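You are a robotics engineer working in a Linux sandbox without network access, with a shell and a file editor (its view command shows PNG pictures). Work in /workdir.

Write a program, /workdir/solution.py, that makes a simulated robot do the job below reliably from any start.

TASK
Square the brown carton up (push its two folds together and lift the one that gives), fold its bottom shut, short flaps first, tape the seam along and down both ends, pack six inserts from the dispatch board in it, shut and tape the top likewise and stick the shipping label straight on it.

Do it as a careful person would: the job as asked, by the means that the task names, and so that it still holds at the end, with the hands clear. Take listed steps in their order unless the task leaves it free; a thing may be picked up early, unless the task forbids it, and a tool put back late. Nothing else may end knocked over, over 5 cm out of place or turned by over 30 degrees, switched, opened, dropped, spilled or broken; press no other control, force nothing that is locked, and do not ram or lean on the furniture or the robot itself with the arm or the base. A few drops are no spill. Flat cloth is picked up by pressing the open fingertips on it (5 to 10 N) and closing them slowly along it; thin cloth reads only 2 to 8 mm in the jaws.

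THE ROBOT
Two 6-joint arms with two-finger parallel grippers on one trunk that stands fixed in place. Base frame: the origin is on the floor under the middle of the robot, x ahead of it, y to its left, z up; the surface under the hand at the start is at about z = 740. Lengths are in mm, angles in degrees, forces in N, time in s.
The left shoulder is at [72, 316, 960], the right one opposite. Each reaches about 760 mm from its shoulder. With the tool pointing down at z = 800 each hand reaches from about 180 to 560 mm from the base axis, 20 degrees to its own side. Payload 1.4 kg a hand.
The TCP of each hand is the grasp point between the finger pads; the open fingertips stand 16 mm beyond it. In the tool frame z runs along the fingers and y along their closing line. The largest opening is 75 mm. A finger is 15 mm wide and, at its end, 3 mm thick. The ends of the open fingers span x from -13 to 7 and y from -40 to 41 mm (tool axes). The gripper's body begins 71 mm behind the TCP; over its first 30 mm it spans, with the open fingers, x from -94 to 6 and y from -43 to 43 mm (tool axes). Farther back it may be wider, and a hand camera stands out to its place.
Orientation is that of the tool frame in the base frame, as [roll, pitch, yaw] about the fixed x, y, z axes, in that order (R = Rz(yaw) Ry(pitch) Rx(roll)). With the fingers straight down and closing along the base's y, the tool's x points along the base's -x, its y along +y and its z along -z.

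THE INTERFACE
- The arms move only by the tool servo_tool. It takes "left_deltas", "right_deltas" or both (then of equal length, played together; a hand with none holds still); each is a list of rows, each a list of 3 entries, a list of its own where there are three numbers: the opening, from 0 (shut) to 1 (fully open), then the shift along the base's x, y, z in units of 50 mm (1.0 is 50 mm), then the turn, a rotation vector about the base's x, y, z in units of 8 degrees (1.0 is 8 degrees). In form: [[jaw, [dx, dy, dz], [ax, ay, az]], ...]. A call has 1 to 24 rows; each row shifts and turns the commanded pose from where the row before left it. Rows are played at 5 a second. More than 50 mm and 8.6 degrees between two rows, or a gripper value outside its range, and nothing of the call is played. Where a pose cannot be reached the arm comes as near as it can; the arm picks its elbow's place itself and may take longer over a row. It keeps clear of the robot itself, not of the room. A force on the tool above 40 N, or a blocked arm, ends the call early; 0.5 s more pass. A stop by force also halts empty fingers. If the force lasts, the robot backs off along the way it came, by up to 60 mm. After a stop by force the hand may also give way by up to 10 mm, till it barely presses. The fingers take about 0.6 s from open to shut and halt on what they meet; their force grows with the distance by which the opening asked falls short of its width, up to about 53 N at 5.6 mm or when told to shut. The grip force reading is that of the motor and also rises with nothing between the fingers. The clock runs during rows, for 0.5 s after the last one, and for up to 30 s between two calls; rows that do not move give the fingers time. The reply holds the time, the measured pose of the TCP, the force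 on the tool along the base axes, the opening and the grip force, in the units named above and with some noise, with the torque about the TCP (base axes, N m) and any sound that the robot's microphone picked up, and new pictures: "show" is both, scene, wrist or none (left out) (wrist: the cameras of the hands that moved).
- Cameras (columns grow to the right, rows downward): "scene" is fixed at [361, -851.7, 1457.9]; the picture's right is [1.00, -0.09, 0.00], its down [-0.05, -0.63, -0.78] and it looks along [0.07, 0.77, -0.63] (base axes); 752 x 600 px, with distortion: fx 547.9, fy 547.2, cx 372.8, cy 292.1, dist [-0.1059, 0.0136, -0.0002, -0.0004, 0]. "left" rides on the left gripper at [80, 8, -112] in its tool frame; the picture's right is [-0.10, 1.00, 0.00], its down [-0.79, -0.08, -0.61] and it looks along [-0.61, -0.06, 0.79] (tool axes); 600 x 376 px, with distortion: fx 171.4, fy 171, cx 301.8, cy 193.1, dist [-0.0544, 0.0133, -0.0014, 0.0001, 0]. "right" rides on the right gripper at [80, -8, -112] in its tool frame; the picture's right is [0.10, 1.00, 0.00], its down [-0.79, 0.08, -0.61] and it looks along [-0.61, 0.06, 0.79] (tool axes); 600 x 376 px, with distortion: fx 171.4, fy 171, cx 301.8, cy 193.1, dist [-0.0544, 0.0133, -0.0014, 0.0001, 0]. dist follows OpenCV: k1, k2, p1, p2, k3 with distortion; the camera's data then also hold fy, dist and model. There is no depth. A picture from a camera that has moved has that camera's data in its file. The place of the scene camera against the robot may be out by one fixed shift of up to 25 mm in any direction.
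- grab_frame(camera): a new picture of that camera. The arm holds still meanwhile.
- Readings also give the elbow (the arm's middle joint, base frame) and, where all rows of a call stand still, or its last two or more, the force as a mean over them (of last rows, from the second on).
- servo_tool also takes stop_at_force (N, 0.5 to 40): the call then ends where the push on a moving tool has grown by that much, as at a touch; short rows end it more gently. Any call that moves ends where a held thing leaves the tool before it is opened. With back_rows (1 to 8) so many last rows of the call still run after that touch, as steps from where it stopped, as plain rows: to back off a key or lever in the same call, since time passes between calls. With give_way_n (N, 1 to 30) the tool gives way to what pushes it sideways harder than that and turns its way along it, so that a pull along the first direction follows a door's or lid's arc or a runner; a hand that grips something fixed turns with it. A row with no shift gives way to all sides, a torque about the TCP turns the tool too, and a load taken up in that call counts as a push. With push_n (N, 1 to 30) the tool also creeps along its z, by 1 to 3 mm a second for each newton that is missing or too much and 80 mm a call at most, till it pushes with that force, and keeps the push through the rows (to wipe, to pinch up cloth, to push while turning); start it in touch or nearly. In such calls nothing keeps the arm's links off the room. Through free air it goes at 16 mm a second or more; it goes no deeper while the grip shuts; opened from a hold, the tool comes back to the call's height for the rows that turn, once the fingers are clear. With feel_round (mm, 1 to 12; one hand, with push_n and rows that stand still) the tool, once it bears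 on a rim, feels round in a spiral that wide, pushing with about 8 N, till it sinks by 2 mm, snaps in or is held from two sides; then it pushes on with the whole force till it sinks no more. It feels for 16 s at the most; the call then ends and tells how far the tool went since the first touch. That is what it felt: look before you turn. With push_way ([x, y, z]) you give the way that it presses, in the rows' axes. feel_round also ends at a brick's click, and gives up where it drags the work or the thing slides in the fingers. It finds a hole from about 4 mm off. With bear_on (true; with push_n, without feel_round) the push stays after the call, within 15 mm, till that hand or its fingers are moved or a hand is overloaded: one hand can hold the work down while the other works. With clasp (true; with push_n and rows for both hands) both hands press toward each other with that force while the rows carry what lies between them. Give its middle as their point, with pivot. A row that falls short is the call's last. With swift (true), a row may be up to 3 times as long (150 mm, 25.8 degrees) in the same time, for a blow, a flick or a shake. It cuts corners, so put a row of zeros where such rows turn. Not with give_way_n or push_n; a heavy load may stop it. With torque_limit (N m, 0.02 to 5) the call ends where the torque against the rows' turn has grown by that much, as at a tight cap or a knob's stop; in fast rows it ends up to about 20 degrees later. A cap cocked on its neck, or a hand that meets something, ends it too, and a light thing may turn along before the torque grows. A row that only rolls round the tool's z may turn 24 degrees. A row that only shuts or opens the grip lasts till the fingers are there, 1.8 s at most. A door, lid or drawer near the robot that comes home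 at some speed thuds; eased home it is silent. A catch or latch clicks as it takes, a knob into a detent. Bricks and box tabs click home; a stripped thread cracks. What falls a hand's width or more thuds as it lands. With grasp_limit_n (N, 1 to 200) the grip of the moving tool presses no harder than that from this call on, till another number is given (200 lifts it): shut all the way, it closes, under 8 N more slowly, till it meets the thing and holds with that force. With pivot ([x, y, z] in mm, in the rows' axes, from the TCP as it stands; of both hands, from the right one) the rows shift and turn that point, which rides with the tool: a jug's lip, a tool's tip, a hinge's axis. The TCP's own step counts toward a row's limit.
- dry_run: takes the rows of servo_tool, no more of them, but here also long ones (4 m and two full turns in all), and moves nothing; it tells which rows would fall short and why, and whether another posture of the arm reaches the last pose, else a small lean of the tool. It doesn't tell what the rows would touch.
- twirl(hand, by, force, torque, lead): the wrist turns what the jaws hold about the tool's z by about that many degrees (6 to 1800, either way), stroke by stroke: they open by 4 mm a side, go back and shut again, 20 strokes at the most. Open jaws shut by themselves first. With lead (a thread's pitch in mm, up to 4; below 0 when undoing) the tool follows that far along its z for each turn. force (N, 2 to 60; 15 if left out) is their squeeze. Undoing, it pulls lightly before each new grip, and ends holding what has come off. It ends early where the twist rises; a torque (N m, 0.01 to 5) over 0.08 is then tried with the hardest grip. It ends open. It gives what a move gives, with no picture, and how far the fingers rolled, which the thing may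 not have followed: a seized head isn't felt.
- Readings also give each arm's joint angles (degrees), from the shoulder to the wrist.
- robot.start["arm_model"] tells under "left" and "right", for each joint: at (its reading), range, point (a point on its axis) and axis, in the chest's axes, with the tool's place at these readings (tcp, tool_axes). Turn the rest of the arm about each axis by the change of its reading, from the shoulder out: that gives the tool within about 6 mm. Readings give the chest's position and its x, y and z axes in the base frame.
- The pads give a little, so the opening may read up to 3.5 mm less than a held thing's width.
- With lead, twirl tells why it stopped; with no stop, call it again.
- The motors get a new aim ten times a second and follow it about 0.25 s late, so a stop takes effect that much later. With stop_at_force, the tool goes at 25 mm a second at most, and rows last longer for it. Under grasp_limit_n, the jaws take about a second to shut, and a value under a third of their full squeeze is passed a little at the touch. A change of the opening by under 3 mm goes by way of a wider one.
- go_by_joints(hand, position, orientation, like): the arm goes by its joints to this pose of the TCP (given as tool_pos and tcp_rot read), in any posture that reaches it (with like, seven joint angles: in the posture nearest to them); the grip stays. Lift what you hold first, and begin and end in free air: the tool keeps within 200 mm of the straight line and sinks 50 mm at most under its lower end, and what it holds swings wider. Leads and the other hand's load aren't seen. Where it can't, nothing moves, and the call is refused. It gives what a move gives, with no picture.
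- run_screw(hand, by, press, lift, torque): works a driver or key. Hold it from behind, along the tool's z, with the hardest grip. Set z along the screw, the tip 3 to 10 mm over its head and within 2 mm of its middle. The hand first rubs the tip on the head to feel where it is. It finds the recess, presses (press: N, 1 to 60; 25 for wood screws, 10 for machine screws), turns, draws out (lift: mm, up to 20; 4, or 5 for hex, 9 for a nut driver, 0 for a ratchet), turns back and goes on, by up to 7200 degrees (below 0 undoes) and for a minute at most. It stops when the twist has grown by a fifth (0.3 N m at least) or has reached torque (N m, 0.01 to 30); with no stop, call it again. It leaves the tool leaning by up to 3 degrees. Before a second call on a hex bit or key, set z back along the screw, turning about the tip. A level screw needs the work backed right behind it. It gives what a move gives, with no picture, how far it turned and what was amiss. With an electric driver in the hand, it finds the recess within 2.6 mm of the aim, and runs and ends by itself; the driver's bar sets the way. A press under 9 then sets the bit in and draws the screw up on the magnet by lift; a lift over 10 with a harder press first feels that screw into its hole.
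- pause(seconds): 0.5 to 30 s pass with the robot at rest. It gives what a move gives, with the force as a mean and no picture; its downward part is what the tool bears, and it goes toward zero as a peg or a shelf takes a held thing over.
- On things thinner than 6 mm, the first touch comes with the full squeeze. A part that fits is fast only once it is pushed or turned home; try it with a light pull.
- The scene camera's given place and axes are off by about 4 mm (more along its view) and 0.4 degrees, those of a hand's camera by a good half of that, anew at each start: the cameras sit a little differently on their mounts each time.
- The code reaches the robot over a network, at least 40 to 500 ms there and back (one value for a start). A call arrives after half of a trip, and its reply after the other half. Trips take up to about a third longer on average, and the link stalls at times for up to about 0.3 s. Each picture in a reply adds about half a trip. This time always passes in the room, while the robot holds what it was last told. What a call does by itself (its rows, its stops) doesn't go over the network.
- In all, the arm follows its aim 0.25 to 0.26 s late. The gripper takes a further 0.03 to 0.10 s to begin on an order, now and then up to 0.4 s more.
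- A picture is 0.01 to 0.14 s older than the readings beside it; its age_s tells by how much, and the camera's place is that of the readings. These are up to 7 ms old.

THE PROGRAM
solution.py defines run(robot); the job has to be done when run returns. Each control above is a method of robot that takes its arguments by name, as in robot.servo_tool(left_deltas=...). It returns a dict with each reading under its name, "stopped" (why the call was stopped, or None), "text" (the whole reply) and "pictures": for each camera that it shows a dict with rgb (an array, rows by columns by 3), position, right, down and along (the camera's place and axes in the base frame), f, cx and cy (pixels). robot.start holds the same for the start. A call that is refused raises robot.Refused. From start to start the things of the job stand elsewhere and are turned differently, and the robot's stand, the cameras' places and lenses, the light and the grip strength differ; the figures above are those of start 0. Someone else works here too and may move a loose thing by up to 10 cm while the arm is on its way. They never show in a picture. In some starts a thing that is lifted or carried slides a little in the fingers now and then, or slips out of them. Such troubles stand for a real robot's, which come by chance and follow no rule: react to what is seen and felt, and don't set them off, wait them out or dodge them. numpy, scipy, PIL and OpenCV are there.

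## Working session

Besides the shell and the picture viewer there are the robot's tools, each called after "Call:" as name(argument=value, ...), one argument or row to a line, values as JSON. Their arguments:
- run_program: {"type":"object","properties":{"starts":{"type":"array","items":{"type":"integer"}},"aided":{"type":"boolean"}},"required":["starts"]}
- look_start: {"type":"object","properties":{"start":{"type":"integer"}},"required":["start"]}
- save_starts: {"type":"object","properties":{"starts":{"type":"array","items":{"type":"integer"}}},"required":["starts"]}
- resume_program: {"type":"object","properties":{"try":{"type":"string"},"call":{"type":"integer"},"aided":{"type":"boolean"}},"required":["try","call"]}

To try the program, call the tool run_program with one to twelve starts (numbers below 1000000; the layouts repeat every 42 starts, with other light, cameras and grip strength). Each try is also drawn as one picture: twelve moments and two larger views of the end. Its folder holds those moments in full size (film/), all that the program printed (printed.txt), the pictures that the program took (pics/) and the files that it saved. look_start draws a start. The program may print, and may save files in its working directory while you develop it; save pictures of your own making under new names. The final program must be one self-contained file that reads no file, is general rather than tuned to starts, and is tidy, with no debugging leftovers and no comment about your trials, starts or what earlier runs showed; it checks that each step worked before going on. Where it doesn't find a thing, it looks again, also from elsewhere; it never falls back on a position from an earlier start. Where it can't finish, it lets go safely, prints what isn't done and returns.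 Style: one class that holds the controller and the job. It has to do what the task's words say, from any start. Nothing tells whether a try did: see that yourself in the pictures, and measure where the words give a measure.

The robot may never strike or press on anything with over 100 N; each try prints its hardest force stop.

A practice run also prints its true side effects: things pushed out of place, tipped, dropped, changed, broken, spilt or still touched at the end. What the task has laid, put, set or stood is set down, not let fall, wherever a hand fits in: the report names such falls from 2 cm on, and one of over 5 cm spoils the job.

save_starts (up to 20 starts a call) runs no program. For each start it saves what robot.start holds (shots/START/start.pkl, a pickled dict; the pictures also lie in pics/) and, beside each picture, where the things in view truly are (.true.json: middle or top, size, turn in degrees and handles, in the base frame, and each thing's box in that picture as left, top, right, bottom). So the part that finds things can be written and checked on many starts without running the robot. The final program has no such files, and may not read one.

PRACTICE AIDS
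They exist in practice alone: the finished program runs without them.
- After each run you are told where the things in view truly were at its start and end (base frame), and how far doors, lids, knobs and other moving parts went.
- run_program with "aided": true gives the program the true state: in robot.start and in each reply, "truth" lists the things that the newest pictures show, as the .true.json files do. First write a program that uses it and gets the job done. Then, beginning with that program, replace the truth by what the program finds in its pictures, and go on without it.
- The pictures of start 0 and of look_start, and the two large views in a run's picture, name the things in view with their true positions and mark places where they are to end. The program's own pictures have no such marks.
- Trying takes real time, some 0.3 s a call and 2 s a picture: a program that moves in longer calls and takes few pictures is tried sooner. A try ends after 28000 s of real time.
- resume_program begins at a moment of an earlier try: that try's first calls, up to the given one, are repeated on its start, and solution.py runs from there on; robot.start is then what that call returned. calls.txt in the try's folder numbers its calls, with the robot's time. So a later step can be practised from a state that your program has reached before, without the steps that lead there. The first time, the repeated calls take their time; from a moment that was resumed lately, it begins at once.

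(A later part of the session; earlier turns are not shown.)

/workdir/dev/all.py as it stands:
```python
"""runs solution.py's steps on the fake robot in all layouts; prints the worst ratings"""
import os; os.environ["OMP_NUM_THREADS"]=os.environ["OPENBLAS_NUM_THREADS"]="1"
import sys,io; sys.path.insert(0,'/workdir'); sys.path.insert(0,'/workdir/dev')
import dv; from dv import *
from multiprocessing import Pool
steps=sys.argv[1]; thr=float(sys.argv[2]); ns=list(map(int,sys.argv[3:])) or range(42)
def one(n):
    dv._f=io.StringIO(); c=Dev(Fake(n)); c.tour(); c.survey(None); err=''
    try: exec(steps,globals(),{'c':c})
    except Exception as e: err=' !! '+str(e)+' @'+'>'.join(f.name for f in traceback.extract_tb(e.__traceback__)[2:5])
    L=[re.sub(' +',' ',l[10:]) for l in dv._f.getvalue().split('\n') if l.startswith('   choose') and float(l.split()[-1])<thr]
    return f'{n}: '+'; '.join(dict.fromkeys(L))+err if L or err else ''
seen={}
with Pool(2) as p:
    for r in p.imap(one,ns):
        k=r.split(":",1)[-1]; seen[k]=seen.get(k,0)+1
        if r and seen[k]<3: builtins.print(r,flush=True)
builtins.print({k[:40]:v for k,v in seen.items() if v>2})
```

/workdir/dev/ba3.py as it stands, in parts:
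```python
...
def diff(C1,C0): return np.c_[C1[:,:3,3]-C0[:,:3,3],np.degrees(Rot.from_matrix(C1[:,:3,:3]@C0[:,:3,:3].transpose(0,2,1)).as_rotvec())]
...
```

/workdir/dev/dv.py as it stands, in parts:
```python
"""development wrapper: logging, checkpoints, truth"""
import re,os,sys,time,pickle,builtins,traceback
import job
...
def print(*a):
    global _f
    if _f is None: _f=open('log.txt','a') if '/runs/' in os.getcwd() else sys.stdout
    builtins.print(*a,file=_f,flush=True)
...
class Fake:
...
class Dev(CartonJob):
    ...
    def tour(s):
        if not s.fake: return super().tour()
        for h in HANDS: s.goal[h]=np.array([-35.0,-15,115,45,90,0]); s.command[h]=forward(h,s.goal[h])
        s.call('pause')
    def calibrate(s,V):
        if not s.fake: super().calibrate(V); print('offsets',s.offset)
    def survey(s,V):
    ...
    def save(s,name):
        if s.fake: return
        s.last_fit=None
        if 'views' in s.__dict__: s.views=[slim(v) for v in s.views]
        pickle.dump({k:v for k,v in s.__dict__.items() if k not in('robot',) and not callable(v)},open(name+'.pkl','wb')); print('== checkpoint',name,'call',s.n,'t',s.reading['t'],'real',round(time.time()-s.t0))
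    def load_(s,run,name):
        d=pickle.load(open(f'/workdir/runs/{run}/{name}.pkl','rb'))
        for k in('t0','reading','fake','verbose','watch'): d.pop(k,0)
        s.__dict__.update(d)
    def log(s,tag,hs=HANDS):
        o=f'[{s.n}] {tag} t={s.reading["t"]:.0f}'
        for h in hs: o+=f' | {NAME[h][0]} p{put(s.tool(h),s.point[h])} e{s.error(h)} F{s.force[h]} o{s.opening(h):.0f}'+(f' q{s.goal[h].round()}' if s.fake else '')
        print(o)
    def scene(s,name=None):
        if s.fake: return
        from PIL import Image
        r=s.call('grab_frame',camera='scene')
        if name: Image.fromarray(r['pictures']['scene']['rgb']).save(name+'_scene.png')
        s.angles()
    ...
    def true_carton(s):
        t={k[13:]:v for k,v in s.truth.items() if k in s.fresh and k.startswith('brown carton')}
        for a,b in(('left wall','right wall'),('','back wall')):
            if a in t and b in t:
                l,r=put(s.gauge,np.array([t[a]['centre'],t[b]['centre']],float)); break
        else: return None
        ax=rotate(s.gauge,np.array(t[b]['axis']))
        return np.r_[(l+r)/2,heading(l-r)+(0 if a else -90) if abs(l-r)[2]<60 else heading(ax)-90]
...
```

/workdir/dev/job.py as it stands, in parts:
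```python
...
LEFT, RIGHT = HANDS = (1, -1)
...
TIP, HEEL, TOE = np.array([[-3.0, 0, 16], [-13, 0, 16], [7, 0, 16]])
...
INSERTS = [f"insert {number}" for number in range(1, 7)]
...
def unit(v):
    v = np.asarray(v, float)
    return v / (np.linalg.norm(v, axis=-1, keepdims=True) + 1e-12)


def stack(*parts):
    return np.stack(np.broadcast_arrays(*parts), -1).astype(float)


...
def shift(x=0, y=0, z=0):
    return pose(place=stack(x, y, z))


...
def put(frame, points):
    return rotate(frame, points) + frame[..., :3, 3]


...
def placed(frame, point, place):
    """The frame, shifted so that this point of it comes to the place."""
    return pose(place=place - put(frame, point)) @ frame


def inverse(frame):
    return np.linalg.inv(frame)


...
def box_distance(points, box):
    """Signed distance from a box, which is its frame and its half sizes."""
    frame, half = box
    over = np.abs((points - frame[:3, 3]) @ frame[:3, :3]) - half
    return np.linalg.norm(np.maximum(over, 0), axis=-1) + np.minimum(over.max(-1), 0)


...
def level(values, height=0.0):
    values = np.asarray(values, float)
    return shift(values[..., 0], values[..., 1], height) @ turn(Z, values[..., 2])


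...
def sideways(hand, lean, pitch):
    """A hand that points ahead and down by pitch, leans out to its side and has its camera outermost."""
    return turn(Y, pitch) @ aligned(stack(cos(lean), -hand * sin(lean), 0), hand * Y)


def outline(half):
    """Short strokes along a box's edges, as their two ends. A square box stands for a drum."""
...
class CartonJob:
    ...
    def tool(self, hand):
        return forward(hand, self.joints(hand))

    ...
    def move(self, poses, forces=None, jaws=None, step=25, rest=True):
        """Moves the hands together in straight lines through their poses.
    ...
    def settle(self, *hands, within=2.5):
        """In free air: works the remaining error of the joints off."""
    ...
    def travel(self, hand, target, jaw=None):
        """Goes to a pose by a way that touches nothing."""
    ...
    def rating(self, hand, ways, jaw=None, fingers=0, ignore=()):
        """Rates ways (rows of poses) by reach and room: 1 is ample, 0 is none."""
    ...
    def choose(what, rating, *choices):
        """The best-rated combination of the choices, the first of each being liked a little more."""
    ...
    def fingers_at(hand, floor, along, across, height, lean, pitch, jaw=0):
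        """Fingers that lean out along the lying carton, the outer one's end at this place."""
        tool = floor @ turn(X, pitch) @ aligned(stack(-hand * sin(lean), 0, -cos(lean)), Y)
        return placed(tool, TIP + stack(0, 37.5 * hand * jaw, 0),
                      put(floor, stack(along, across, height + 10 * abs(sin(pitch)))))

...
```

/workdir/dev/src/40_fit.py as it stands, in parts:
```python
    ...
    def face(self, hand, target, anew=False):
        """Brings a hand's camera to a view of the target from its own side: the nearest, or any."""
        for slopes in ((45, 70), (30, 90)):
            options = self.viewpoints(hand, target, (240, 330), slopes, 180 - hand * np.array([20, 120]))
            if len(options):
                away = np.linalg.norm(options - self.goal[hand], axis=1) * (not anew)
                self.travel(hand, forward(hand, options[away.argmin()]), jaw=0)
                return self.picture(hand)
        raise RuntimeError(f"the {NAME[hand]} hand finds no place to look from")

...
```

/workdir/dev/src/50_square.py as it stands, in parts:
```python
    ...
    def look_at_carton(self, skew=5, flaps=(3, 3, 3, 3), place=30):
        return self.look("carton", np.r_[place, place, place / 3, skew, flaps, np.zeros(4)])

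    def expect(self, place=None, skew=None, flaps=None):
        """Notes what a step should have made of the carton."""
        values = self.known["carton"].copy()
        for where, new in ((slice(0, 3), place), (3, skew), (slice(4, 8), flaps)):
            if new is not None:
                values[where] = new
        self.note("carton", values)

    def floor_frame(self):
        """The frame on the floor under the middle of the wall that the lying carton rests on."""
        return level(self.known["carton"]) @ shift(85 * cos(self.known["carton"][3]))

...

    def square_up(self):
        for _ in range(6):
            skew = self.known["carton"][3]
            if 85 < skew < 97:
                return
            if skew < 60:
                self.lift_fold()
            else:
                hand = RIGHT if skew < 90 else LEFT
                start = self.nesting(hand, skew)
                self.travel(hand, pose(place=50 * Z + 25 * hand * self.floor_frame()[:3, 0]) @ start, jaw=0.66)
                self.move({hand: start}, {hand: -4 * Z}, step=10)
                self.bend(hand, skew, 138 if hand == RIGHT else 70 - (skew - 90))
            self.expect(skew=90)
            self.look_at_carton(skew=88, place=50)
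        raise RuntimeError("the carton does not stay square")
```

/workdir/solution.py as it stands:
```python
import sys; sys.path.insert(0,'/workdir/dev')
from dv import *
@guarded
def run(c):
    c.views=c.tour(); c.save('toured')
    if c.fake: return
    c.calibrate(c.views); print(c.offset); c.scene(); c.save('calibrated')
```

```bash
cd /workdir/dev && python3 - <<'E'
from dv import *
np.set_printoptions(precision=0)
for n in range(42):
    c=Dev(Fake(n)); c.survey(None); F=level(c.known['carton']); o=''
    A=np.array([-40,0,40.])
    def d(x,z,names): return np.min([box_distance(put(F,stack(x,A,z)),p) for k in names for p in c.things[k]],0)
    R=put(inverse(F),c.things['gun'][1][0][:3,3])
    print(n,re.sub(' +',' ',f"{c.known['carton'][:3]} R board{d(-207,746,['taping board'])} roll {R[:2]+[207,0]} L board{d(207,746,['dispatch board'])} ins{d(207,770,INSERTS)}"))
E
```

```text
0 [426. -57. 88.] R board[20. 25. 29.] roll [-76. -53.] L board[76. 47. 18.] ins[101. 73. 49.]
1 [508. -59. 88.] R board[ 3. 7. 10.] roll [-62. -20.] L board[37. 44. 50.] ins[63. 69. 74.]
2 [ 338. -159. 89.] R board[9. 9. 9.] roll [ -66. -108.] L board[ 63. 99. 136.] ins[ 89. 124. 161.]
3 [407. -14. 88.] R board[6. 6. 7.] roll [-62. -70.] L board[97. 74. 51.] ins[121. 99. 78.]
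4 [516. -12. 87.] R board[ 5. 8. 12.] roll [-58. -86.] L board[34. 62. 90.] ins[ 64. 88. 115.]
5 [494. 38. 95.] R board[ 7. 10. 14.] roll [-72. 53.] L board[42. 39. 67.] ins[67. 73. 97.]
6 [482. -93. 58.] R board[ 59. 83. 108.] roll [ -6. -225.] L board[106. 89. 72.] ins[132. 114. 98.]
7 [402. -35. 94.] R board[35. 28. 21.] roll [-96. -59.] L board[31. 38. 47.] ins[53. 60. 76.]
8 [473. -22. 65.] R board[ 93. 118. 144.] roll [ -58. -203.] L board[87. 79. 73.] ins[118. 105. 98.]
9 [419. -24. 95.] R board[47. 40. 33.] roll [-100. -10.] L board[41. 50. 60.] ins[67. 76. 85.]
10 [517. 70. 67.] R board[44. 60. 75.] roll [ -49. -182.] L board[64. 55. 46.] ins[90. 79. 72.]
11 [496. -54. 83.] R board[19. 27. 35.] roll [-72. -62.] L board[79. 64. 50.] ins[100. 86. 74.]
12 [ 385. -100. 90.] R board[23. 23. 23.] roll [-80. -50.] L board[20. 11. 46.] ins[42. 43. 72.]
13 [516. 55. 87.] R board[16. 18. 21.] roll [-74. -14.] L board[37. 32. 27.] ins[62. 57. 51.]
14 [431. -17. 87.] R board[4. 4. 4.] roll [-61. -49.] L board[27. 41. 63.] ins[61. 63. 85.]
15 [372. 48. 96.] R board[33. 34. 36.] roll [-91. -10.] L board[24. 37. 60.] ins[57. 59. 81.]
16 [418. -56. 91.] R board[11. 10. 8.] roll [-67. -2.] L board[96. 79. 62.] ins[120. 103. 87.]
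17 [ 487. -108. 88.] R board[3. 2. 1.] roll [-61. -65.] L board[44. 25. 43.] ins[74. 57. 65.]
18 [ 443. -162. 86.] R board[18. 23. 29.] roll [-70. -81.] L board[71. 44. 45.] ins[103. 78. 68.]
19 [ 520. -131. 114.] R board[81. 63. 46.] roll [-98. 72.] L board[ 79. 103. 127.] ins[104. 128. 151.]
20 [365. -32. 87.] R board[31. 33. 36.] roll [-85. -79.] L board[41. 26. 15.] ins[67. 52. 48.]
21 [431. -82. 64.] R board[36. 53. 70.] roll [ -35. -186.] L board[132. 113. 95.] ins[158. 138. 120.]
22 [433. 65. 96.] R board[35. 30. 26.] roll [-93. -39.] L board[56. 62. 67.] ins[82. 87. 92.]
23 [ 465. -110. 94.] R board[23. 23. 23.] roll [-79. -71.] L board[ 67. 101. 136.] ins[ 93. 127. 161.]
24 [ 402. -151. 93.] R board[27. 27. 27.] roll [-84. -87.] L board[39. 31. 31.] ins[61. 53. 64.]
25 [443. -85. 104.] R board[18. 17. 15.] roll [-75. -51.] L board[ 68. 81. 108.] ins[101. 113. 136.]
26 [472. -50. 96.] R board[39. 42. 44.] roll [-95. -56.] L board[ 94. 116. 138.] ins[119. 140. 162.]
27 [458. -94. 83.] R board[17. 22. 28.] roll [-74. -41.] L board[49. 53. 57.] ins[74. 77. 81.]
28 [452. -73. 101.] R board[62. 54. 46.] roll [-98. 77.] L board[ 67. 91. 116.] ins[ 92. 116. 141.]
29 [397. 3. 83.] R board[25. 33. 41.] roll [ -65. -135.] L board[55. 39. 24.] ins[77. 61. 55.]
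30 [477. -7. 79.] R board[19. 28. 37.] roll [ -63. -104.] L board[37. 34. 32.] ins[63. 60. 57.]
31 [416. -59. 93.] R board[13. 10. 7.] roll [-66. 12.] L board[36. 45. 54.] ins[62. 70. 77.]
32 [457. -74. 83.] R board[52. 60. 69.] roll [ -92. -129.] L board[57. 59. 61.] ins[83. 84. 85.]
33 [464. 1. 172.] R board[341. 301. 261.] roll [116. 370.] L board[239. 270. 301.] ins[264. 294. 325.]
34 [485. -0. 90.] R board[17. 18. 19.] roll [-74. -55.] L board[27. 10. 38.] ins[49. 42. 65.]
35 [512. -16. 91.] R board[7. 5. 3.] roll [-64. -49.] L board[28. 27. 27.] ins[52. 49. 52.]
36 [394. -49. 96.] R board[25. 23. 21.] roll [-82. -40.] L board[35. 35. 63.] ins[57. 68. 96.]
37 [ 385. -100. 90.] R board[23. 23. 23.] roll [-80. -50.] L board[17. 33. 49.] ins[41. 55. 73.]
38 [ 406. -152. 104.] R board[27. 20. 13.] roll [-60. 103.] L board[51. 64. 77.] ins[ 76. 88. 101.]
39 [430. -40. 89.] R board[47. 54. 61.] roll [ -89. -131.] L board[47. 56. 64.] ins[72. 81. 90.]
40 [ 382. -175. 89.] R board[1. 3. 4.] roll [ -55. -130.] L board[ 96. 105. 114.] ins[121. 129. 139.]
41 [510. -59. 95.] R board[13. 10. 8.] roll [-70. -57.] L board[ 41. 73. 106.] ins[ 67. 98. 130.]
```

```bash
cd /workdir && python3 - <<'E'
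p='dev/src/50_square.py'; s=open(p).read()
s=s.replace('''    def floor_frame(self):''','''    def gap(self, places, length, width):
        """Distance from the other things of a rectangle on the table, for rows of x, y and yaw."""
        rim = outline(np.array([length / 2, width / 2, 1]))[0]
        rim = rim[rim[:, 2] > 0][::2] * [1, 1, 0]
        points = put(level(places)[..., None, :, :], np.vstack([rim + 745 * Z, rim + 780 * Z]))
        return np.min([box_distance(points, part).min(-1) for name, parts in self.things.items()
                       if name not in ("table", "table edge", "robot", "carton") for part in parts], 0)

    def on_table(self, places):
        """How far places lie beyond the table's near edge."""
        return put(inverse(level(self.known["table edge"])), np.asarray(places) * [1, 1, 0])[..., 0]

    def shove(self):
        """Slides the flat carton with two fingertips to where its folds are easy to get at."""
        start = self.known["carton"][:3]
        places = start + self.random.uniform(-1, 1, (900, 3)) ** 3 * [110, 90, 25]
        places[:450, 2] += 90 - start[2]
        places[0] = start
        gaps = self.gap(places, 414, 274)
        worth = (np.minimum(gaps / 22, 1) - abs(places[:, 2] - 90) / 50 - abs(places[:, 1] + 40) / 700
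                 - np.maximum(abs(places[:, 0] - 420) - 30, 0) / 200
                 - np.maximum(125 - self.on_table(places), 0) / 40)
        for i in np.argsort(-worth):
            if worth[i] < worth[0] + 0.25:
                return False
            path = np.linspace(start, places[i], 7)
            if self.gap(path, 414, 274).min() > min(gaps[0] - 1, 8):
                break
        print("   shove", start, path[-1], gaps[0], gaps[i])  # DEBUG
        ways = {}
        for hand in HANDS:
            def way(along, lean, pitch):
                return placed(sideways(hand, lean, pitch), HEEL, put(level(path), stack(hand * along, 0, 752)))
            ways[hand] = way(*self.choose("slide the carton", lambda *o: self.rating(
                hand, way(*o), 0, ignore=("table", "carton")), (115, 80), (25, 40, 10), (85, 70, 55, 40)))
        for hand in HANDS:
            self.travel(hand, shift(z=50) @ ways[hand][0], jaw=0)
        self.move({h: ways[h][0] for h in HANDS}, dict.fromkeys(HANDS, -6 * Z), step=12)
        self.move({h: ways[h][1:] for h in HANDS},
                  {h: 2.5 * unit(np.diff(ways[h][:, :3, 3], axis=0)) - 6 * Z for h in HANDS}, step=8)
        self.move({h: [ways[h][-1], shift(z=50) @ ways[h][-1]] for h in HANDS})
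        self.expect(path[-1])
        return True

    def floor_frame(self):''')
s=s.replace('''    def square_up(self):
''','''    def square_up(self):
        self.look_at_carton(skew=0, flaps=np.zeros(4))
        for _ in range(2):
            if self.shove():
                self.look_at_carton(skew=0, flaps=np.zeros(4))
''')
open(p,'w').write(s)
p='dev/src/40_fit.py'; s=open(p).read()
s=s.replace("180 - hand * np.array([20, 120])","sorted(180 - hand * np.array([20, 120]))")
open(p,'w').write(s)
E
sed -i "s/if l.startswith('   choose') and float(l.split()\[-1\])<thr\]/if l.startswith('   choose') and float(l.split()[-1])<thr or os.environ.get('SHOW','@') in l]/; s/l\[10:\])/l.replace('choose',''))/" dev/all.py
bash dev/build && time SHOW=shove python3 dev/all.py "c.square_up()" 0.5
```

```text
0:  shove [426. -56.5 88. ] [442.8 -56.5 92.9] 11.379457847018756 19.670833071571636
1:  shove [508. -58.5 88. ] [412.2 -38.7 90.6] -2.9999999999998863 20.503902153977933
2:  shove [ 337.5 -158.8 89. ] [ 414. -154.2 90. ] 9.32206827544789 13.04252857646722;  lift the fold [ 30. -8. -20.] 0.21
3:  shove [407. -13.5 88. ] [445.6 2. 90. ] 4.129350378960794 19.71152708863909
4:  shove [516.5 -12.2 87. ] [454.2 -4.3 90.7] -2.912700913943837 14.642471767163613;  lift the fold [ 0. 8. -10.] 0.27
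5:  shove [494.2 38.2 95. ] [384.3 55. 88.8] 4.3816470150167195 21.324861401103078
6:  shove [482.1 -92.9 58. ] [396.6 -50.1 91.5] 6.847868890293569 22.09632328954298
7:  shove [401.8 -34.7 94. ] [420.9 -31.5 87.3] 5.619391927023486 22.33681699196535
8:  shove [472.9 -22.1 65. ] [429.4 -36.8 90. ] 9.896169194884012 40.918165728561746
9:  shove [419.2 -23.8 95. ] [430.9 -28.6 90. ] 18.068128846392966 22.870832829679188
10:  shove [517.2 70.2 67. ] [435.6 55.1 90.2] -0.1418645688205723 27.89360828163106
11:  shove [496.3 -53.9 83. ] [431.5 -49. 90.1] 0.5616290836027247 22.90872919352296
13:  shove [516.5 54.8 87. ] [417.7 56.3 90. ] 9.457209929183392 18.948440997367385;  stop the fold [-30. 15. 0.] 0.42;  lift the fold [ 0. 0. -10.] 0.47
14:  shove [431.5 -17.2 87. ] [439.4 -4.7 87. ] 4.486019780079488 15.06732193513846;  lift the fold [ 15. -8. -30.] 0.34
16:  shove [418.5 -56.2 91. ] [418.7 -41.5 90. ] 5.254240305885958 22.08144633623928
17:  shove [ 487. -107.5 88. ] [477.6 -92.2 87.8] -2.4088653597525536 11.363031508471582;  lift the fold [ 0. 8. -30.] 0.26
18:  shove [ 443. -161.9 86. ] [ 443.2 -147.3 90. ] 5.706492693629372 26.359938623619996
19:  shove [ 519.7 -131.3 114. ] [ 435.1 -130.8 90. ] 1.1473960102158007 38.38350423600997
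20:  shove [365.5 -32.2 87. ] [458.6 -38.1 90.2] 14.456885015211002 21.825842260945024;  lift the fold [ 30. -8. -20.] 0.46
21:  shove [431.2 -82.1 64. ] [451.2 -39.7 90. ] -0.6747886515668995 42.76888516412777
22:  shove [432.6 65.2 96. ] [444.3 60.4 90. ] 14.878616362749284 21.964727662907933
25:  shove [443.2 -84.6 104. ] [442. -38.3 90. ] 12.209795465536672 24.11108265728626
27:  shove [458.3 -93.9 83. ] [441.4 -84. 90. ] 4.649792542044764 24.999797728812283
28:  shove [452.4 -72.9 101. ] [435.5 -63. 90. ] 20.69074528478609 26.290834489228907
29:  shove [397.3 3.1 83. ] [396.6 6.8 90. ] 8.761617458160856 24.525329877343637
30:  shove [477. -7. 79.] [431.2 -4. 90. ] -0.4696046702450758 23.15778335612947
31:  shove [416.4 -58.5 93. ] [369.3 -46. 89.3] 0.9571270725186594 19.342223925527023
33:  shove [464.4 0.7 172. ] [356.9 -46.6 97.7] 8.598258063731109 24.92503928436767;  shove [356.9 -46.6 97.7] [381.9 -86.1 88.7] 24.92503928436767 23.544258499717586
34:  lift the fold [ 30. 8. -30.] 0.37
35:  shove [512.5 -16.2 91. ] [465.4 -3.6 87.3] -1.6989510876682345 13.817263488605334;  lift the fold [ 0. 8. -10.] 0.18
36:  shove [393.6 -48.8 96. ] [403.6 -40.9 90. ] 16.56713085684723 24.00050858866723
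37:  shove [ 385. -100. 90.] [ 396.7 -104.8 90. ] 11.208608103469041 17.43619684158989;  lift the fold [ 30. -8. -20.] 0.39
38:  shove [ 406.2 -151.6 104. ] [ 410.5 -129.9 89.9] -1.9264661728615806 22.54654614829444
40:  shove [ 381.5 -174.8 89. ] [ 401.5 -132.3 90. ] -1.8190852587032111 31.72418497705263
41:  shove [510.2 -58.8 95. ] [471.2 -55.7 90. ] 3.818353626684683 10.332532921537393;  lift the fold [ 0. 8. -10.] 0.13
{'': 7}
real	0m26.649s
user	0m50.583s
sys	0m1.042s
```

```bash
cd /workdir && cat > solution.py <<'E'
import sys; sys.path.insert(0,'/workdir/dev')
from dv import *
@guarded
def run(c):
    c.load_('034_start0','toured'); c.verbose=True
    c.calibrate(c.views); c.survey(c.views); del c.views; c.save('surveyed')
    c.square_up(); c.scene('squared'); c.save('squared')
E
cat > dev/lg <<'E'
cd /workdir/runs; n=$(ls -d */ | tail -1 | cut -c1-3); for d in ${2:-$n}_start${3:-*}; do echo "# $d"; tail -3 $d/printed.txt | cut -c1-200; sed 's/  */ /g; s/\[ /[/g; s/ \]/]/g; s/\. / /g; s/\.\]/]/g' $d/log.txt | grep -E "${G:-.}" | cut -c1-${1:-200}; done
E
sed -i 's/^import re,os,sys,time/import os; os.environ["OMP_NUM_THREADS"]=os.environ["OPENBLAS_NUM_THREADS"]="1"\nimport re,sys,time/' dev/dv.py
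```

```text
(no output)
```

Call:
resume_program(
  try="034_start0",
  call=55,
  aided=true,
)

```text
start 0: the program ran to its end; ended at 266 s after 44 calls; force stops 1, the hardest at 40 N; side effects: pk carton is still touched; pk carton left is still touched; pk carton right bottom is still touched; picture: runs/035_start0/film.png
truly, at the start (base frame, mm): brown carton middle [429.0, 29.0, 742.0], turned -92.0 degrees; insert middle [388.0, 241.0, 765.0], turned 134.0 degrees; brown carton inside top [384.0, 30.0, 828.0], turned -92.0 degrees; insert middle [330.0, 299.0, 765.0], turned 136.0 degrees; insert middle [474.0, 443.0, 765.0], turned 133.0 degrees; insert middle [460.0, 313.0, 765.0], turned 135.0 degrees; insert middle [402.0, 371.0, 765.0], turned 137.0 degrees; insert middle [532.0, 386.0, 765.0], turned 136.0 degrees; shipping label middle [485.0, -489.0, 823.0], turned -86.0 degrees; brown carton front bottom flap middle [335.0, 32.0, 742.0], turned to 0.0 degrees (shut 90.0, open 0.0); brown carton left bottom flap middle [340.0, 67.0, 749.0], turned to 0.0 degrees (shut 90.0, open 0.0); brown carton back bottom flap middle [330.0, -138.0, 752.0], turned to 0.0 degrees (shut 90.0, open 0.0); brown carton right bottom flap middle [333.0, -173.0, 745.0], turned to -0.0 degrees (shut 90.0, open 0.0); brown carton left wall middle [430.0, 64.0, 749.0], turned to 2.0 degrees (shut 90.0, open 0.0); brown carton back wall middle [424.0, -141.0, 752.0], turned to 178.0 degrees (shut 90.0, open 0.0); brown carton right wall middle [423.0, -176.0, 745.0], turned to 2.0 degrees (shut 90.0, open 0.0)
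truly, at the end (base frame, mm): brown carton middle [471.0, 0.0, 773.0], turned -81.0 degrees; insert middle [388.0, 241.0, 765.0], turned 134.0 degrees; brown carton inside top [427.0, 15.0, 859.0], turned -81.0 degrees; insert middle [330.0, 299.0, 765.0], turned 136.0 degrees; insert middle [474.0, 443.0, 765.0], turned 133.0 degrees; insert middle [460.0, 313.0, 765.0], turned 135.0 degrees; insert middle [402.0, 371.0, 765.0], turned 137.0 degrees; insert middle [532.0, 386.0, 765.0], turned 136.0 degrees; shipping label middle [485.0, -489.0, 823.0], turned -86.0 degrees; brown carton left wall middle [463.0, 67.0, 815.0], turned to 39.0 degrees (shut 90.0, open 0.0); brown carton right bottom flap middle [411.0, -179.0, 875.0], turned to 1.4 degrees (shut 90.0, open 0.0); brown carton left bottom flap middle [374.0, 53.0, 818.0], turned to 0.0 degrees (shut 90.0, open 0.0); brown carton right wall middle [500.0, -166.0, 872.0], turned to 39.0 degrees (shut 90.0, open 0.0); brown carton left top flap middle [551.0, 80.0, 812.0], turned to 0.0 degrees (shut 90.0, open 0.0); brown carton front bottom flap middle [379.0, -14.0, 776.0], turned to 0.1 degrees (shut 90.0, open 0.0); brown carton back bottom flap middle [398.0, -113.0, 917.0], turned to -1.1 degrees (shut 90.0, open 0.0)
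truly, parts that move: brown carton front bottom flap turns from 90 (shut) to 0 (open) degrees: 0 at the start, 0 to 0.1 on the way, 0.1 at the end; brown carton left bottom flap turns from 90 (shut) to 0 (open) degrees: 0 at the start, 0 to 0 on the way, 0 at the end; brown carton back bottom flap turns from 90 (shut) to 0 (open) degrees: 0 at the start, -1.1 to 0.3 on the way, -1.1 at the end; brown carton right bottom flap turns from 90 (shut) to 0 (open) degrees: -0 at the start, -0.1 to 1.4 on the way, 1.4 at the end; brown carton left wall turns from 90 (shut) to 0 (open) degrees: 2 at the start, 2 to 44.4 on the way, 39 at the end; brown carton back wall turns from 90 (shut) to 0 (open) degrees: 178 at the start, 135.6 to 178 on the way, 140.8 at the end; brown carton right wall turns from 90 (shut) to 0 (open) degrees: 2 at the start, 2 to 44.4 on the way, 39 at the end; brown carton left top flap turns from 90 (shut) to 0 (open) degrees: 0 at the start, 0 to 0 on the way, 0 at the end
```

```bash
cd /workdir && bash dev/lg
```

```text
# 035_start0
offsets {1: array([2.1, 0.3, -0.5, -4.2, 0.2, -0.1]), -1: array([-2.6, 0.4, 0.2, -0.4, -2.5, -8])}
 found table edge [244.4 0 -1.8] 0.59
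 found leaflet [695 -39.4 6.5] 0.57
 found carton [434.6 -70.2 86.7 2.2] 0.43
 found taping board [430.6 -436.6 -87.7] 0.43
 found gun [429.8 -365.1 4.1] 0.57
 found label [476 -502.7 -87.4] 0.7
 found dispatch board [454 331.3 -46.9] 0.57
 found insert 1 [348.7 288.9 -46] 0.66
 found insert 2 [422.8 358.3 -44.8] 0.63
 found insert 3 [496.9 427.6 -48.5] 0.59
 found insert 4 [404.7 229.2 -48.2] 0.69
 found insert 5 [478.3 298.4 -47.2] 0.62
 found insert 6 [552.2 367.6 -45.7] 0.57
gauge [8.8 1.5] -1.91 residual [-0.1 -0.6 1.2 -0.8 -1.2 0.7 0.1 0.6]
== checkpoint surveyed call 55 t 125.3 real 26
 look carton [432.5 -72.2 86.5 2.2 0 0 0 0 0 0 0 0] 0.51
 true [433.2 -68.7 747 86.4] bW=178 lW=2 rW=2 tilt 0
 shove [432.5 -72.2 86.5] [432.4 -69.2 90.9] 10.305661167349996 20.92741675928361
 choose slide the carton [115 25 85] 1.06
 choose slide the carton [115 10 85] 1.06
[62] shove:933 t=171 | l p[423.4 59.8 749.5] e[16.4 -8.2 -1.7] F[0 0 -6] o0 | r p[409.5 -203 750.5] e[16.1 6.1 -0.2] F[0 0 -6] o0
[63] shove:934 t=173 | l p[421.4 58.6 749.6] e[9.6 -3.7 -1.9] F[-2.4 0.8 -6] o0 | r p[411.7 -202.9 750.2] e[22.7 8.8 0.1] F[2.4 0.8 -6] o0
[64] shove:936 t=175 | l p[432 52.6 796.7] e[-1 2.3 1.1] F[0 0 0] o0 | r p[436 -196 797.5] e[-1.6 1.9 2.8] F[0 0 0] o0
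 look carton [434.7 -71 87.7 2.2 0 0 0 0 0 0 0 0] 0.39
 look wide carton [434.9 -71 88 2.2 0 0 0 0 0 0 0 0] 0.39
 look carton [435.3 -71.3 87.7 2.2 0 0 0 0 0 0 0 0] 0.42
 true None bW=178 rW=2 tilt False
 shove [435.3 -71.3 87.7] [415.2 -71.1 92.1] 13.311953912718423 21.36224496546498
 choose slide the carton [115 25 85] 1.06
 choose slide the carton [115 10 85] 1.06
[77] shove:933 t=208 | l p[423.3 61.6 749.5] e[17 -8.9 -1.7] F[0 0 -6] o0 | r p[416.8 -202.6 750.3] e[14.1 6.6 -0] F[0 0 -6] o0
[78] shove:934 t=210 | l p[422.4 61.4 749.6] e[-11.1 -8.6 -1.8] F[-2.5 -0 -6] o0 | r p[416.9 -202.5 750.7] e[2.8 6.6 -0.5] F[-2.5 0.1 -6] o0
[79] shove:936 t=213 | l p[416.4 53.9 794.6] e[-5.1 -1.1 3.2] F[0 0 0] o0 | r p[421.1 -200.1 799.2] e[-1.4 4.2 1] F[0 0 0] o0
 look carton [434.4 -69.2 87.5 2.2 0 0 0 0 0 0 0 0] 0.42
 look wide carton [434.6 -70.2 87.6 2.2 0 0 0 0 0 0 0 0] 0.42
 look carton [435.6 -70.6 87.7 2.2 0 0 0 0 0 0 0 0] 0.46
 true None bW=178 rW=2 tilt False
 choose stop the fold [0 25 0] 1.04
 choose lift the fold [30 -8 -40] 0.82
[93] lift_fold:975 t=246 | l p[438.7 144.8 737.2] e[5.4 -1.6 2.8] F[0 0 -2.5] o0 | r p[378.6 -287.4 741.2] e[18.4 4.2 5.7] F[0 0 -2.5] o0
[94] lift_fold:976 t=248 | l p[436.8 127.7 737] e[7.1 9.5 3] F[-0.2 -4 -2.5] o0 | r p[378.2 -286.1 741.3] e[19.1 8.9 5.7] F[0.2 4 -2.5] o0
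[96] lift_fold:978 t=258 | l p[437.4 131 737.2] e[6.5 6.2 2.8] F[-0.1 -3 -3] o0 | r p[388.5 -228 954.7] e[15.6 120.5 -38.3] F[0.1 3 0] o0
[97] lift_fold:981 t=261 | l p[442.3 114.1 736.5] e[-2.6 -81.9 5.5] F[-0.1 -3 -1] o0 | r p[390.9 -259.3 927.2] e[9 46.9 -10.8] F[0 1 0] o0
 choose bend the carton [0 0] 1.03
 [98] ! ['stops so far: 1, the hardest at 40 N', 'stopped in row 17 (left hand): the force on the tool passed its limit at 40 N (the readings are from after the stop); the commanded pose is now the me
y", line 407, in move
 self.follow({h: np.array(paths[h]) for h in poses},
 ~~~~~~~~~~~^^^^^^^^^^^^^^^^^^^^^^^^^^^^^^^^^^^^^^^^
 {h: np.array(pushes[h]) for h in poses}, jaws, rest)
 ^^^^^^^^^^^^^^^^^^^^^^^^^^^^^^^^^^^^^^^^^^^^^^^^^^^^
 File "/workdir/dev/job.py", line 383, in follow
 self.send(aims, openings)
 ~~~~~~~~~^^^^^^^^^^^^^^^^
 File "/workdir/dev/job.py", line 360, in send
 raise RuntimeError(f"the arm was stopped: {self.reading['stopped']}")
RuntimeError: the arm was stopped: stopped in row 17 (left hand): the force on the tool passed its limit at 40 N (the readings are from after the stop); the commanded pose is now the measured one
[98] died t=266 | l p[445.4 93.9 740.4] e[0 0 0] F[0 0 0] o0 | r p[460.7 -256 906.9] e[0 0 0] F[0 0 0] o50
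 true [488.3 -64.1 843.5 97.1] bW=141 lW=39 rW=39 tilt 14
== checkpoint died call 99 t 265.5 real 251
```

View /workdir/runs/035_start0/film.png

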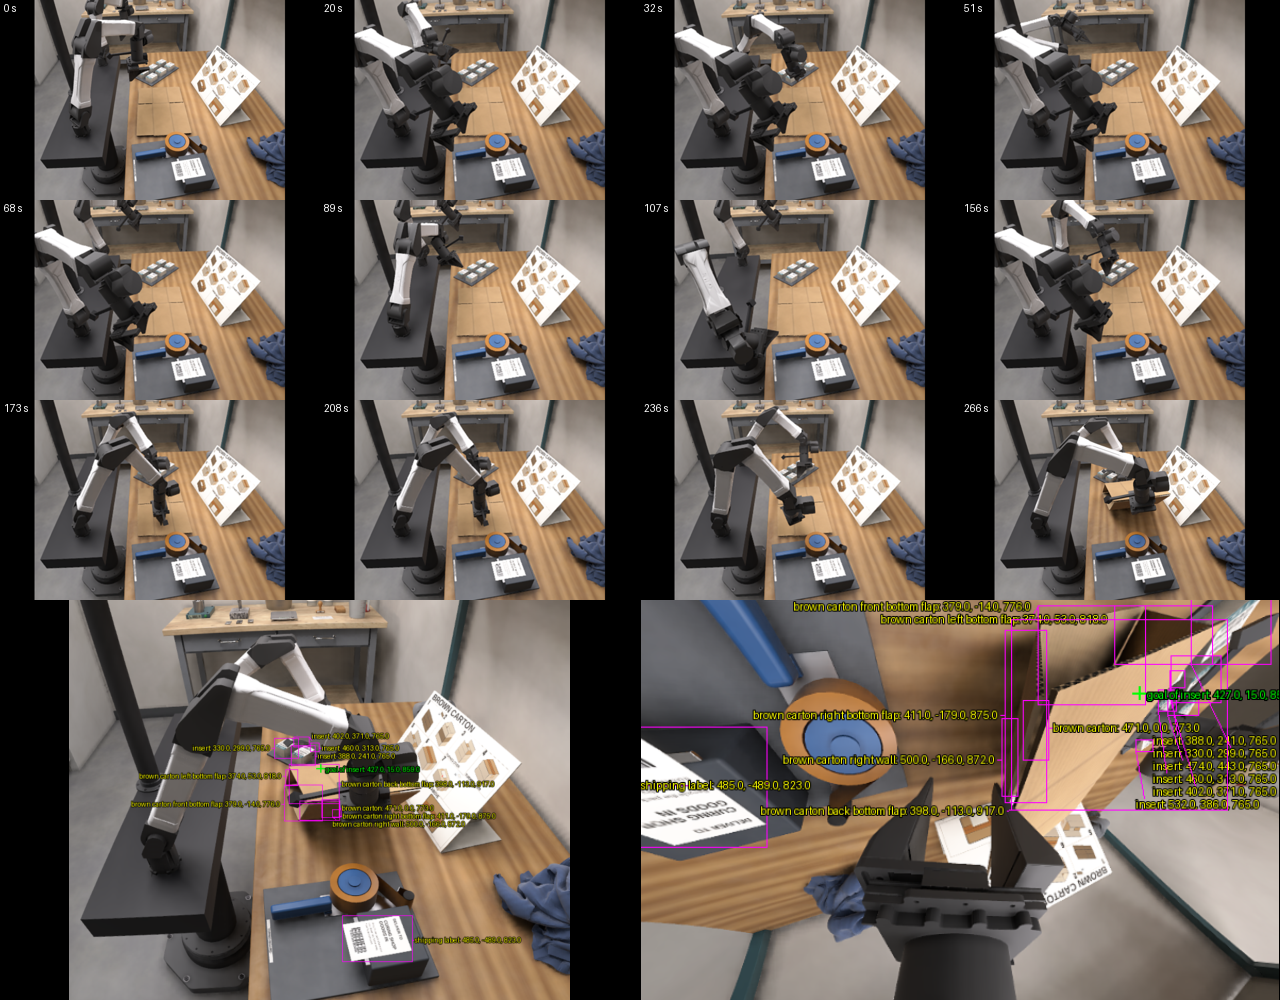

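```bash
cd /workdir && cat > solution.py <<'E'
import sys; sys.path.insert(0,'/workdir/dev')
from dv import *
@guarded
def run(c):
    if c.fake: c.tour(); c.survey(0)
    else: c.load_('035_start0','surveyed')
    for lL,lR,pR,zR,zL in [(35,8,0,740,740),(35,8,0,750,740),(35,25,0,750,740),(35,25,0,740,740),(35,-8,0,740,740),(50,8,0,740,740),(20,8,0,740,740),(50,25,0,748,740),(35,8,-30,740,740),(35,-20,0,740,740)]:
        floor=c.floor_frame(); inw=floor[:3,0]
        L=lambda out,z: c.fingers_at(LEFT,floor,120+out,-10,z,lL,0)
        R=lambda out,z: c.fingers_at(RIGHT,floor,-290-out,25,z,lR,pR)
        c.move({LEFT:L(10,790),RIGHT:R(10,790)}) if c.n>56 else (c.travel(LEFT,L(10,810),0),c.travel(RIGHT,R(10,810),0))
        c.move({LEFT:L(10,zL),RIGHT:R(10,zR)},step=12)
        if zR>741: c.settle(RIGHT,within=1)
        c.move({LEFT:L(3,zL),RIGHT:R(3,zR)},{LEFT:-2*Z,RIGHT:-1.5*Z*(zR<741)},step=4)
        c.move({LEFT:L(3,zL),RIGHT:R(3,zR)},{LEFT:-2*Z-3*inw,RIGHT:3*inw})
        P=lambda h: put(c.tool(h),TIP)
        d0=np.linalg.norm(P(LEFT)-P(RIGHT)); o=f'{lL,lR,pR,zR} d0 {d0:.1f} z {P(LEFT)[2]:.1f} {P(RIGHT)[2]:.1f}:'
        for F in (3,7,10,14,18):
            u=unit(inw*410-60*Z)
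            c.move({LEFT:L(3,zL),RIGHT:R(-1,zR+60)},{LEFT:-2*Z-F*u,RIGHT:F*u+.6*Z},step=10)
            d=np.linalg.norm(P(LEFT)-P(RIGHT))-d0; o+=f' F{F} {d:.1f} z{P(RIGHT)[2]:.0f}'
            if d<-9: break
        print(o); c.scene(f'e{c.n}')
        c.move({LEFT:L(3,zL),RIGHT:R(-1,zR+60)},{LEFT:-2*Z-3*u,RIGHT:3*u+.6*Z},step=10)
        c.move({LEFT:L(3,zL),RIGHT:R(3,zR)},{LEFT:-2*Z-3*inw,RIGHT:3*inw},step=10)
        c.move({LEFT:[L(10,zL),L(10,800)],RIGHT:[R(10,zR),R(10,800)]})
        if not c.fake:
            c.scene(); t=c.true_carton()
            if t is not None: c.expect(t[[0,1,3]])
E
bash dev/fake | tail -3
```

```text
(50, 25, 0, 748) d0 417.5 z 740.0 748.0: F3 1.5 z808 F7 1.5 z808 F10 1.5 z808 F14 1.5 z808 F18 1.5 z808
(35, 8, -30, 740) d0 417.5 z 740.0 745.0: F3 1.1 z805 F7 1.1 z805 F10 1.1 z805 F14 1.1 z805 F18 1.1 z805
(35, -20, 0, 740) d0 417.5 z 740.0 740.0: F3 0.3 z800 F7 0.3 z800 F10 0.3 z800 F14 0.3 z800 F18 0.3 z800
```

Call:
resume_program(
  try="034_start0",
  call=55,
  aided=true,
)

```text
start 0: the program ran to its end; ended at 295 s after 100 calls; force stops 1, the hardest at 43 N; side effects: pk tools is still touched; picture: runs/036_start0/film.png
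truly, at the start (base frame, mm): brown carton middle [429.0, 29.0, 742.0], turned -92.0 degrees; insert middle [388.0, 241.0, 765.0], turned 134.0 degrees; brown carton inside top [384.0, 30.0, 828.0], turned -92.0 degrees; insert middle [330.0, 299.0, 765.0], turned 136.0 degrees; insert middle [474.0, 443.0, 765.0], turned 133.0 degrees; insert middle [460.0, 313.0, 765.0], turned 135.0 degrees; insert middle [402.0, 371.0, 765.0], turned 137.0 degrees; insert middle [532.0, 386.0, 765.0], turned 136.0 degrees; shipping label middle [485.0, -489.0, 823.0], turned -86.0 degrees; brown carton front bottom flap middle [335.0, 32.0, 742.0], turned to 0.0 degrees (shut 90.0, open 0.0); brown carton left bottom flap middle [340.0, 67.0, 749.0], turned to 0.0 degrees (shut 90.0, open 0.0); brown carton back bottom flap middle [330.0, -138.0, 752.0], turned to 0.0 degrees (shut 90.0, open 0.0); brown carton right bottom flap middle [333.0, -173.0, 745.0], turned to -0.0 degrees (shut 90.0, open 0.0); brown carton left wall middle [430.0, 64.0, 749.0], turned to 2.0 degrees (shut 90.0, open 0.0); brown carton back wall middle [424.0, -141.0, 752.0], turned to 178.0 degrees (shut 90.0, open 0.0); brown carton right wall middle [423.0, -176.0, 745.0], turned to 2.0 degrees (shut 90.0, open 0.0)
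truly, at the end (base frame, mm): insert middle [387.0, 242.0, 765.0], turned 133.0 degrees; brown carton inside top [317.0, -40.0, 828.0], turned -80.0 degrees; insert middle [330.0, 299.0, 765.0], turned 136.0 degrees; insert middle [474.0, 443.0, 765.0], turned 133.0 degrees; insert middle [460.0, 313.0, 765.0], turned 135.0 degrees; insert middle [402.0, 371.0, 765.0], turned 137.0 degrees; insert middle [532.0, 386.0, 765.0], turned 136.0 degrees; shipping label middle [485.0, -489.0, 823.0], turned -86.0 degrees; brown carton left wall middle [354.0, 3.0, 751.0], turned to 3.9 degrees (shut 90.0, open 0.0); taping board middle [435.0, -423.0, 744.0], turned -86.0 degrees; brown carton right bottom flap middle [309.0, -250.0, 748.0], turned to 0.6 degrees (shut 90.0, open 0.0); brown carton right wall middle [398.0, -234.0, 747.0], turned to 3.9 degrees (shut 90.0, open 0.0); blue tape gun middle [461.0, -381.0, 777.0], turned 5.0 degrees; brown carton left bottom flap middle [266.0, -14.0, 751.0], turned to 0.0 degrees (shut 90.0, open 0.0); brown carton left top flap middle [442.0, 19.0, 751.0], turned to 0.0 degrees (shut 90.0, open 0.0); brown carton back bottom flap middle [299.0, -216.0, 757.0], turned to -0.2 degrees (shut 90.0, open 0.0)
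truly, parts that move: brown carton front bottom flap turns from 90 (shut) to 0 (open) degrees: 0 at the start, 0 to 0 on the way, 0 at the end; brown carton left bottom flap turns from 90 (shut) to 0 (open) degrees: 0 at the start, 0 to 0 on the way, 0 at the end; brown carton back bottom flap turns from 90 (shut) to 0 (open) degrees: 0 at the start, -0.2 to 0 on the way, -0.2 at the end; brown carton right bottom flap turns from 90 (shut) to 0 (open) degrees: -0 at the start, -0 to 0.6 on the way, 0.6 at the end; brown carton left wall turns from 90 (shut) to 0 (open) degrees: 2 at the start, 2 to 21.7 on the way, 3.9 at the end; brown carton back wall turns from 90 (shut) to 0 (open) degrees: 178 at the start, 158.3 to 178 on the way, 176.1 at the end; brown carton right wall turns from 90 (shut) to 0 (open) degrees: 2 at the start, 2 to 21.7 on the way, 3.9 at the end; brown carton left top flap turns from 90 (shut) to 0 (open) degrees: 0 at the start, 0 to 0 on the way, 0 at the end
```

```bash
cd /workdir && bash dev/lg
```

```text
# 036_start0
(35, 8, 0, 740) d0 413.8 z 737.5 743.5: F3 0.1 z796 F7 1.8 z796 F10 3.6 z797 F14 -1.4 z802 F18 0.3 z802
 true [432.3 -64.2 775 85] bW=158 lW=22 rW=22 tilt False
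 true [432.1 -70.7 747 85] bW=178 lW=2 rW=2 tilt False
(35, 8, 0, 750) d0 414.2 z 737.6 749.7: F3 -18.5 z807
 true [431.9 -76.7 748 84.5] bW=177 lW=3 rW=3 tilt False
 true [431.4 -77.7 747 84.7] bW=178 lW=2 rW=2 tilt False
(35, 25, 0, 750) d0 407.2 z 739.3 759.6: F3 -1.2 z787 F7 -12.0 z791
 true [429.7 -83.6 747.5 85] bW=177 lW=3 rW=3 tilt False
 true [429.2 -83.6 747 85.2] bW=178 lW=2 rW=2 tilt False
(35, 25, 0, 740) d0 420.6 z 737.4 755.4: F3 -8.3 z778 F7 -48.7 z782
 true [422.5 -103.4 749 87.1] bW=176 lW=4 rW=4 tilt False
 true [421 -117.8 748.5 87.1] bW=177 lW=3 rW=3 tilt False
(35, -8, 0, 740) d0 430.6 z 737.9 746.4: F3 -17.7 z778
 true [421 -118.3 748.5 87.1] bW=177 lW=3 rW=3 tilt False
 true [406.3 -123.8 748.5 92.1] bW=177 lW=3 rW=3 tilt False
(50, 8, 0, 740) d0 418.3 z 737.7 752.2: F3 -8.4 z778 F7 -31.5 z781
 true [404.7 -127.8 750 91.4] bW=176 lW=4 rW=4 tilt False
 true [385.4 -135.7 749 97.7] bW=176 lW=4 rW=4 tilt False
(20, 8, 0, 740) d0 429.4 z 738.7 753.8: F3 -16.0 z778
 true [384.9 -136.6 749 97.9] bW=176 lW=4 rW=4 tilt False
 true [376.7 -141.4 749.5 100.8] bW=176 lW=4 rW=4 tilt False
(50, 25, 0, 748) d0 410.6 z 737.4 762.4: F3 -16.6 z773
 true [377.3 -138.9 749 101.5] bW=176 lW=4 rW=4 tilt False
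 true None bW=176 lW=4 tilt False
 [154] ! ['stops so far: 1, the hardest at 43 N', 'stopped in row 7 (right hand): the force on the tool passed its limit at 43 N (the readings are from after the stop); the commanded pose is now the m
y", line 407, in move
 self.follow({h: np.array(paths[h]) for h in poses},
 ~~~~~~~~~~~^^^^^^^^^^^^^^^^^^^^^^^^^^^^^^^^^^^^^^^^
 {h: np.array(pushes[h]) for h in poses}, jaws, rest)
 ^^^^^^^^^^^^^^^^^^^^^^^^^^^^^^^^^^^^^^^^^^^^^^^^^^^^
 File "/workdir/dev/job.py", line 383, in follow
 self.send(aims, openings)
 ~~~~~~~~~^^^^^^^^^^^^^^^^
 File "/workdir/dev/job.py", line 360, in send
 raise RuntimeError(f"the arm was stopped: {self.reading['stopped']}")
RuntimeError: the arm was stopped: stopped in row 7 (right hand): the force on the tool passed its limit at 43 N (the readings are from after the stop); the commanded pose is now the measured one
[154] died t=295 | l p[340.9 74.4 736.9] e[0 0 0] F[0 0 0] o0 | r p[375.5 -347.7 748.5] e[0 0 0] F[0 0 0] o0
 true [380.7 -126.5 749 98.6] lW=4 rW=4 tilt False
== checkpoint died call 155 t 294.6 real 377
```

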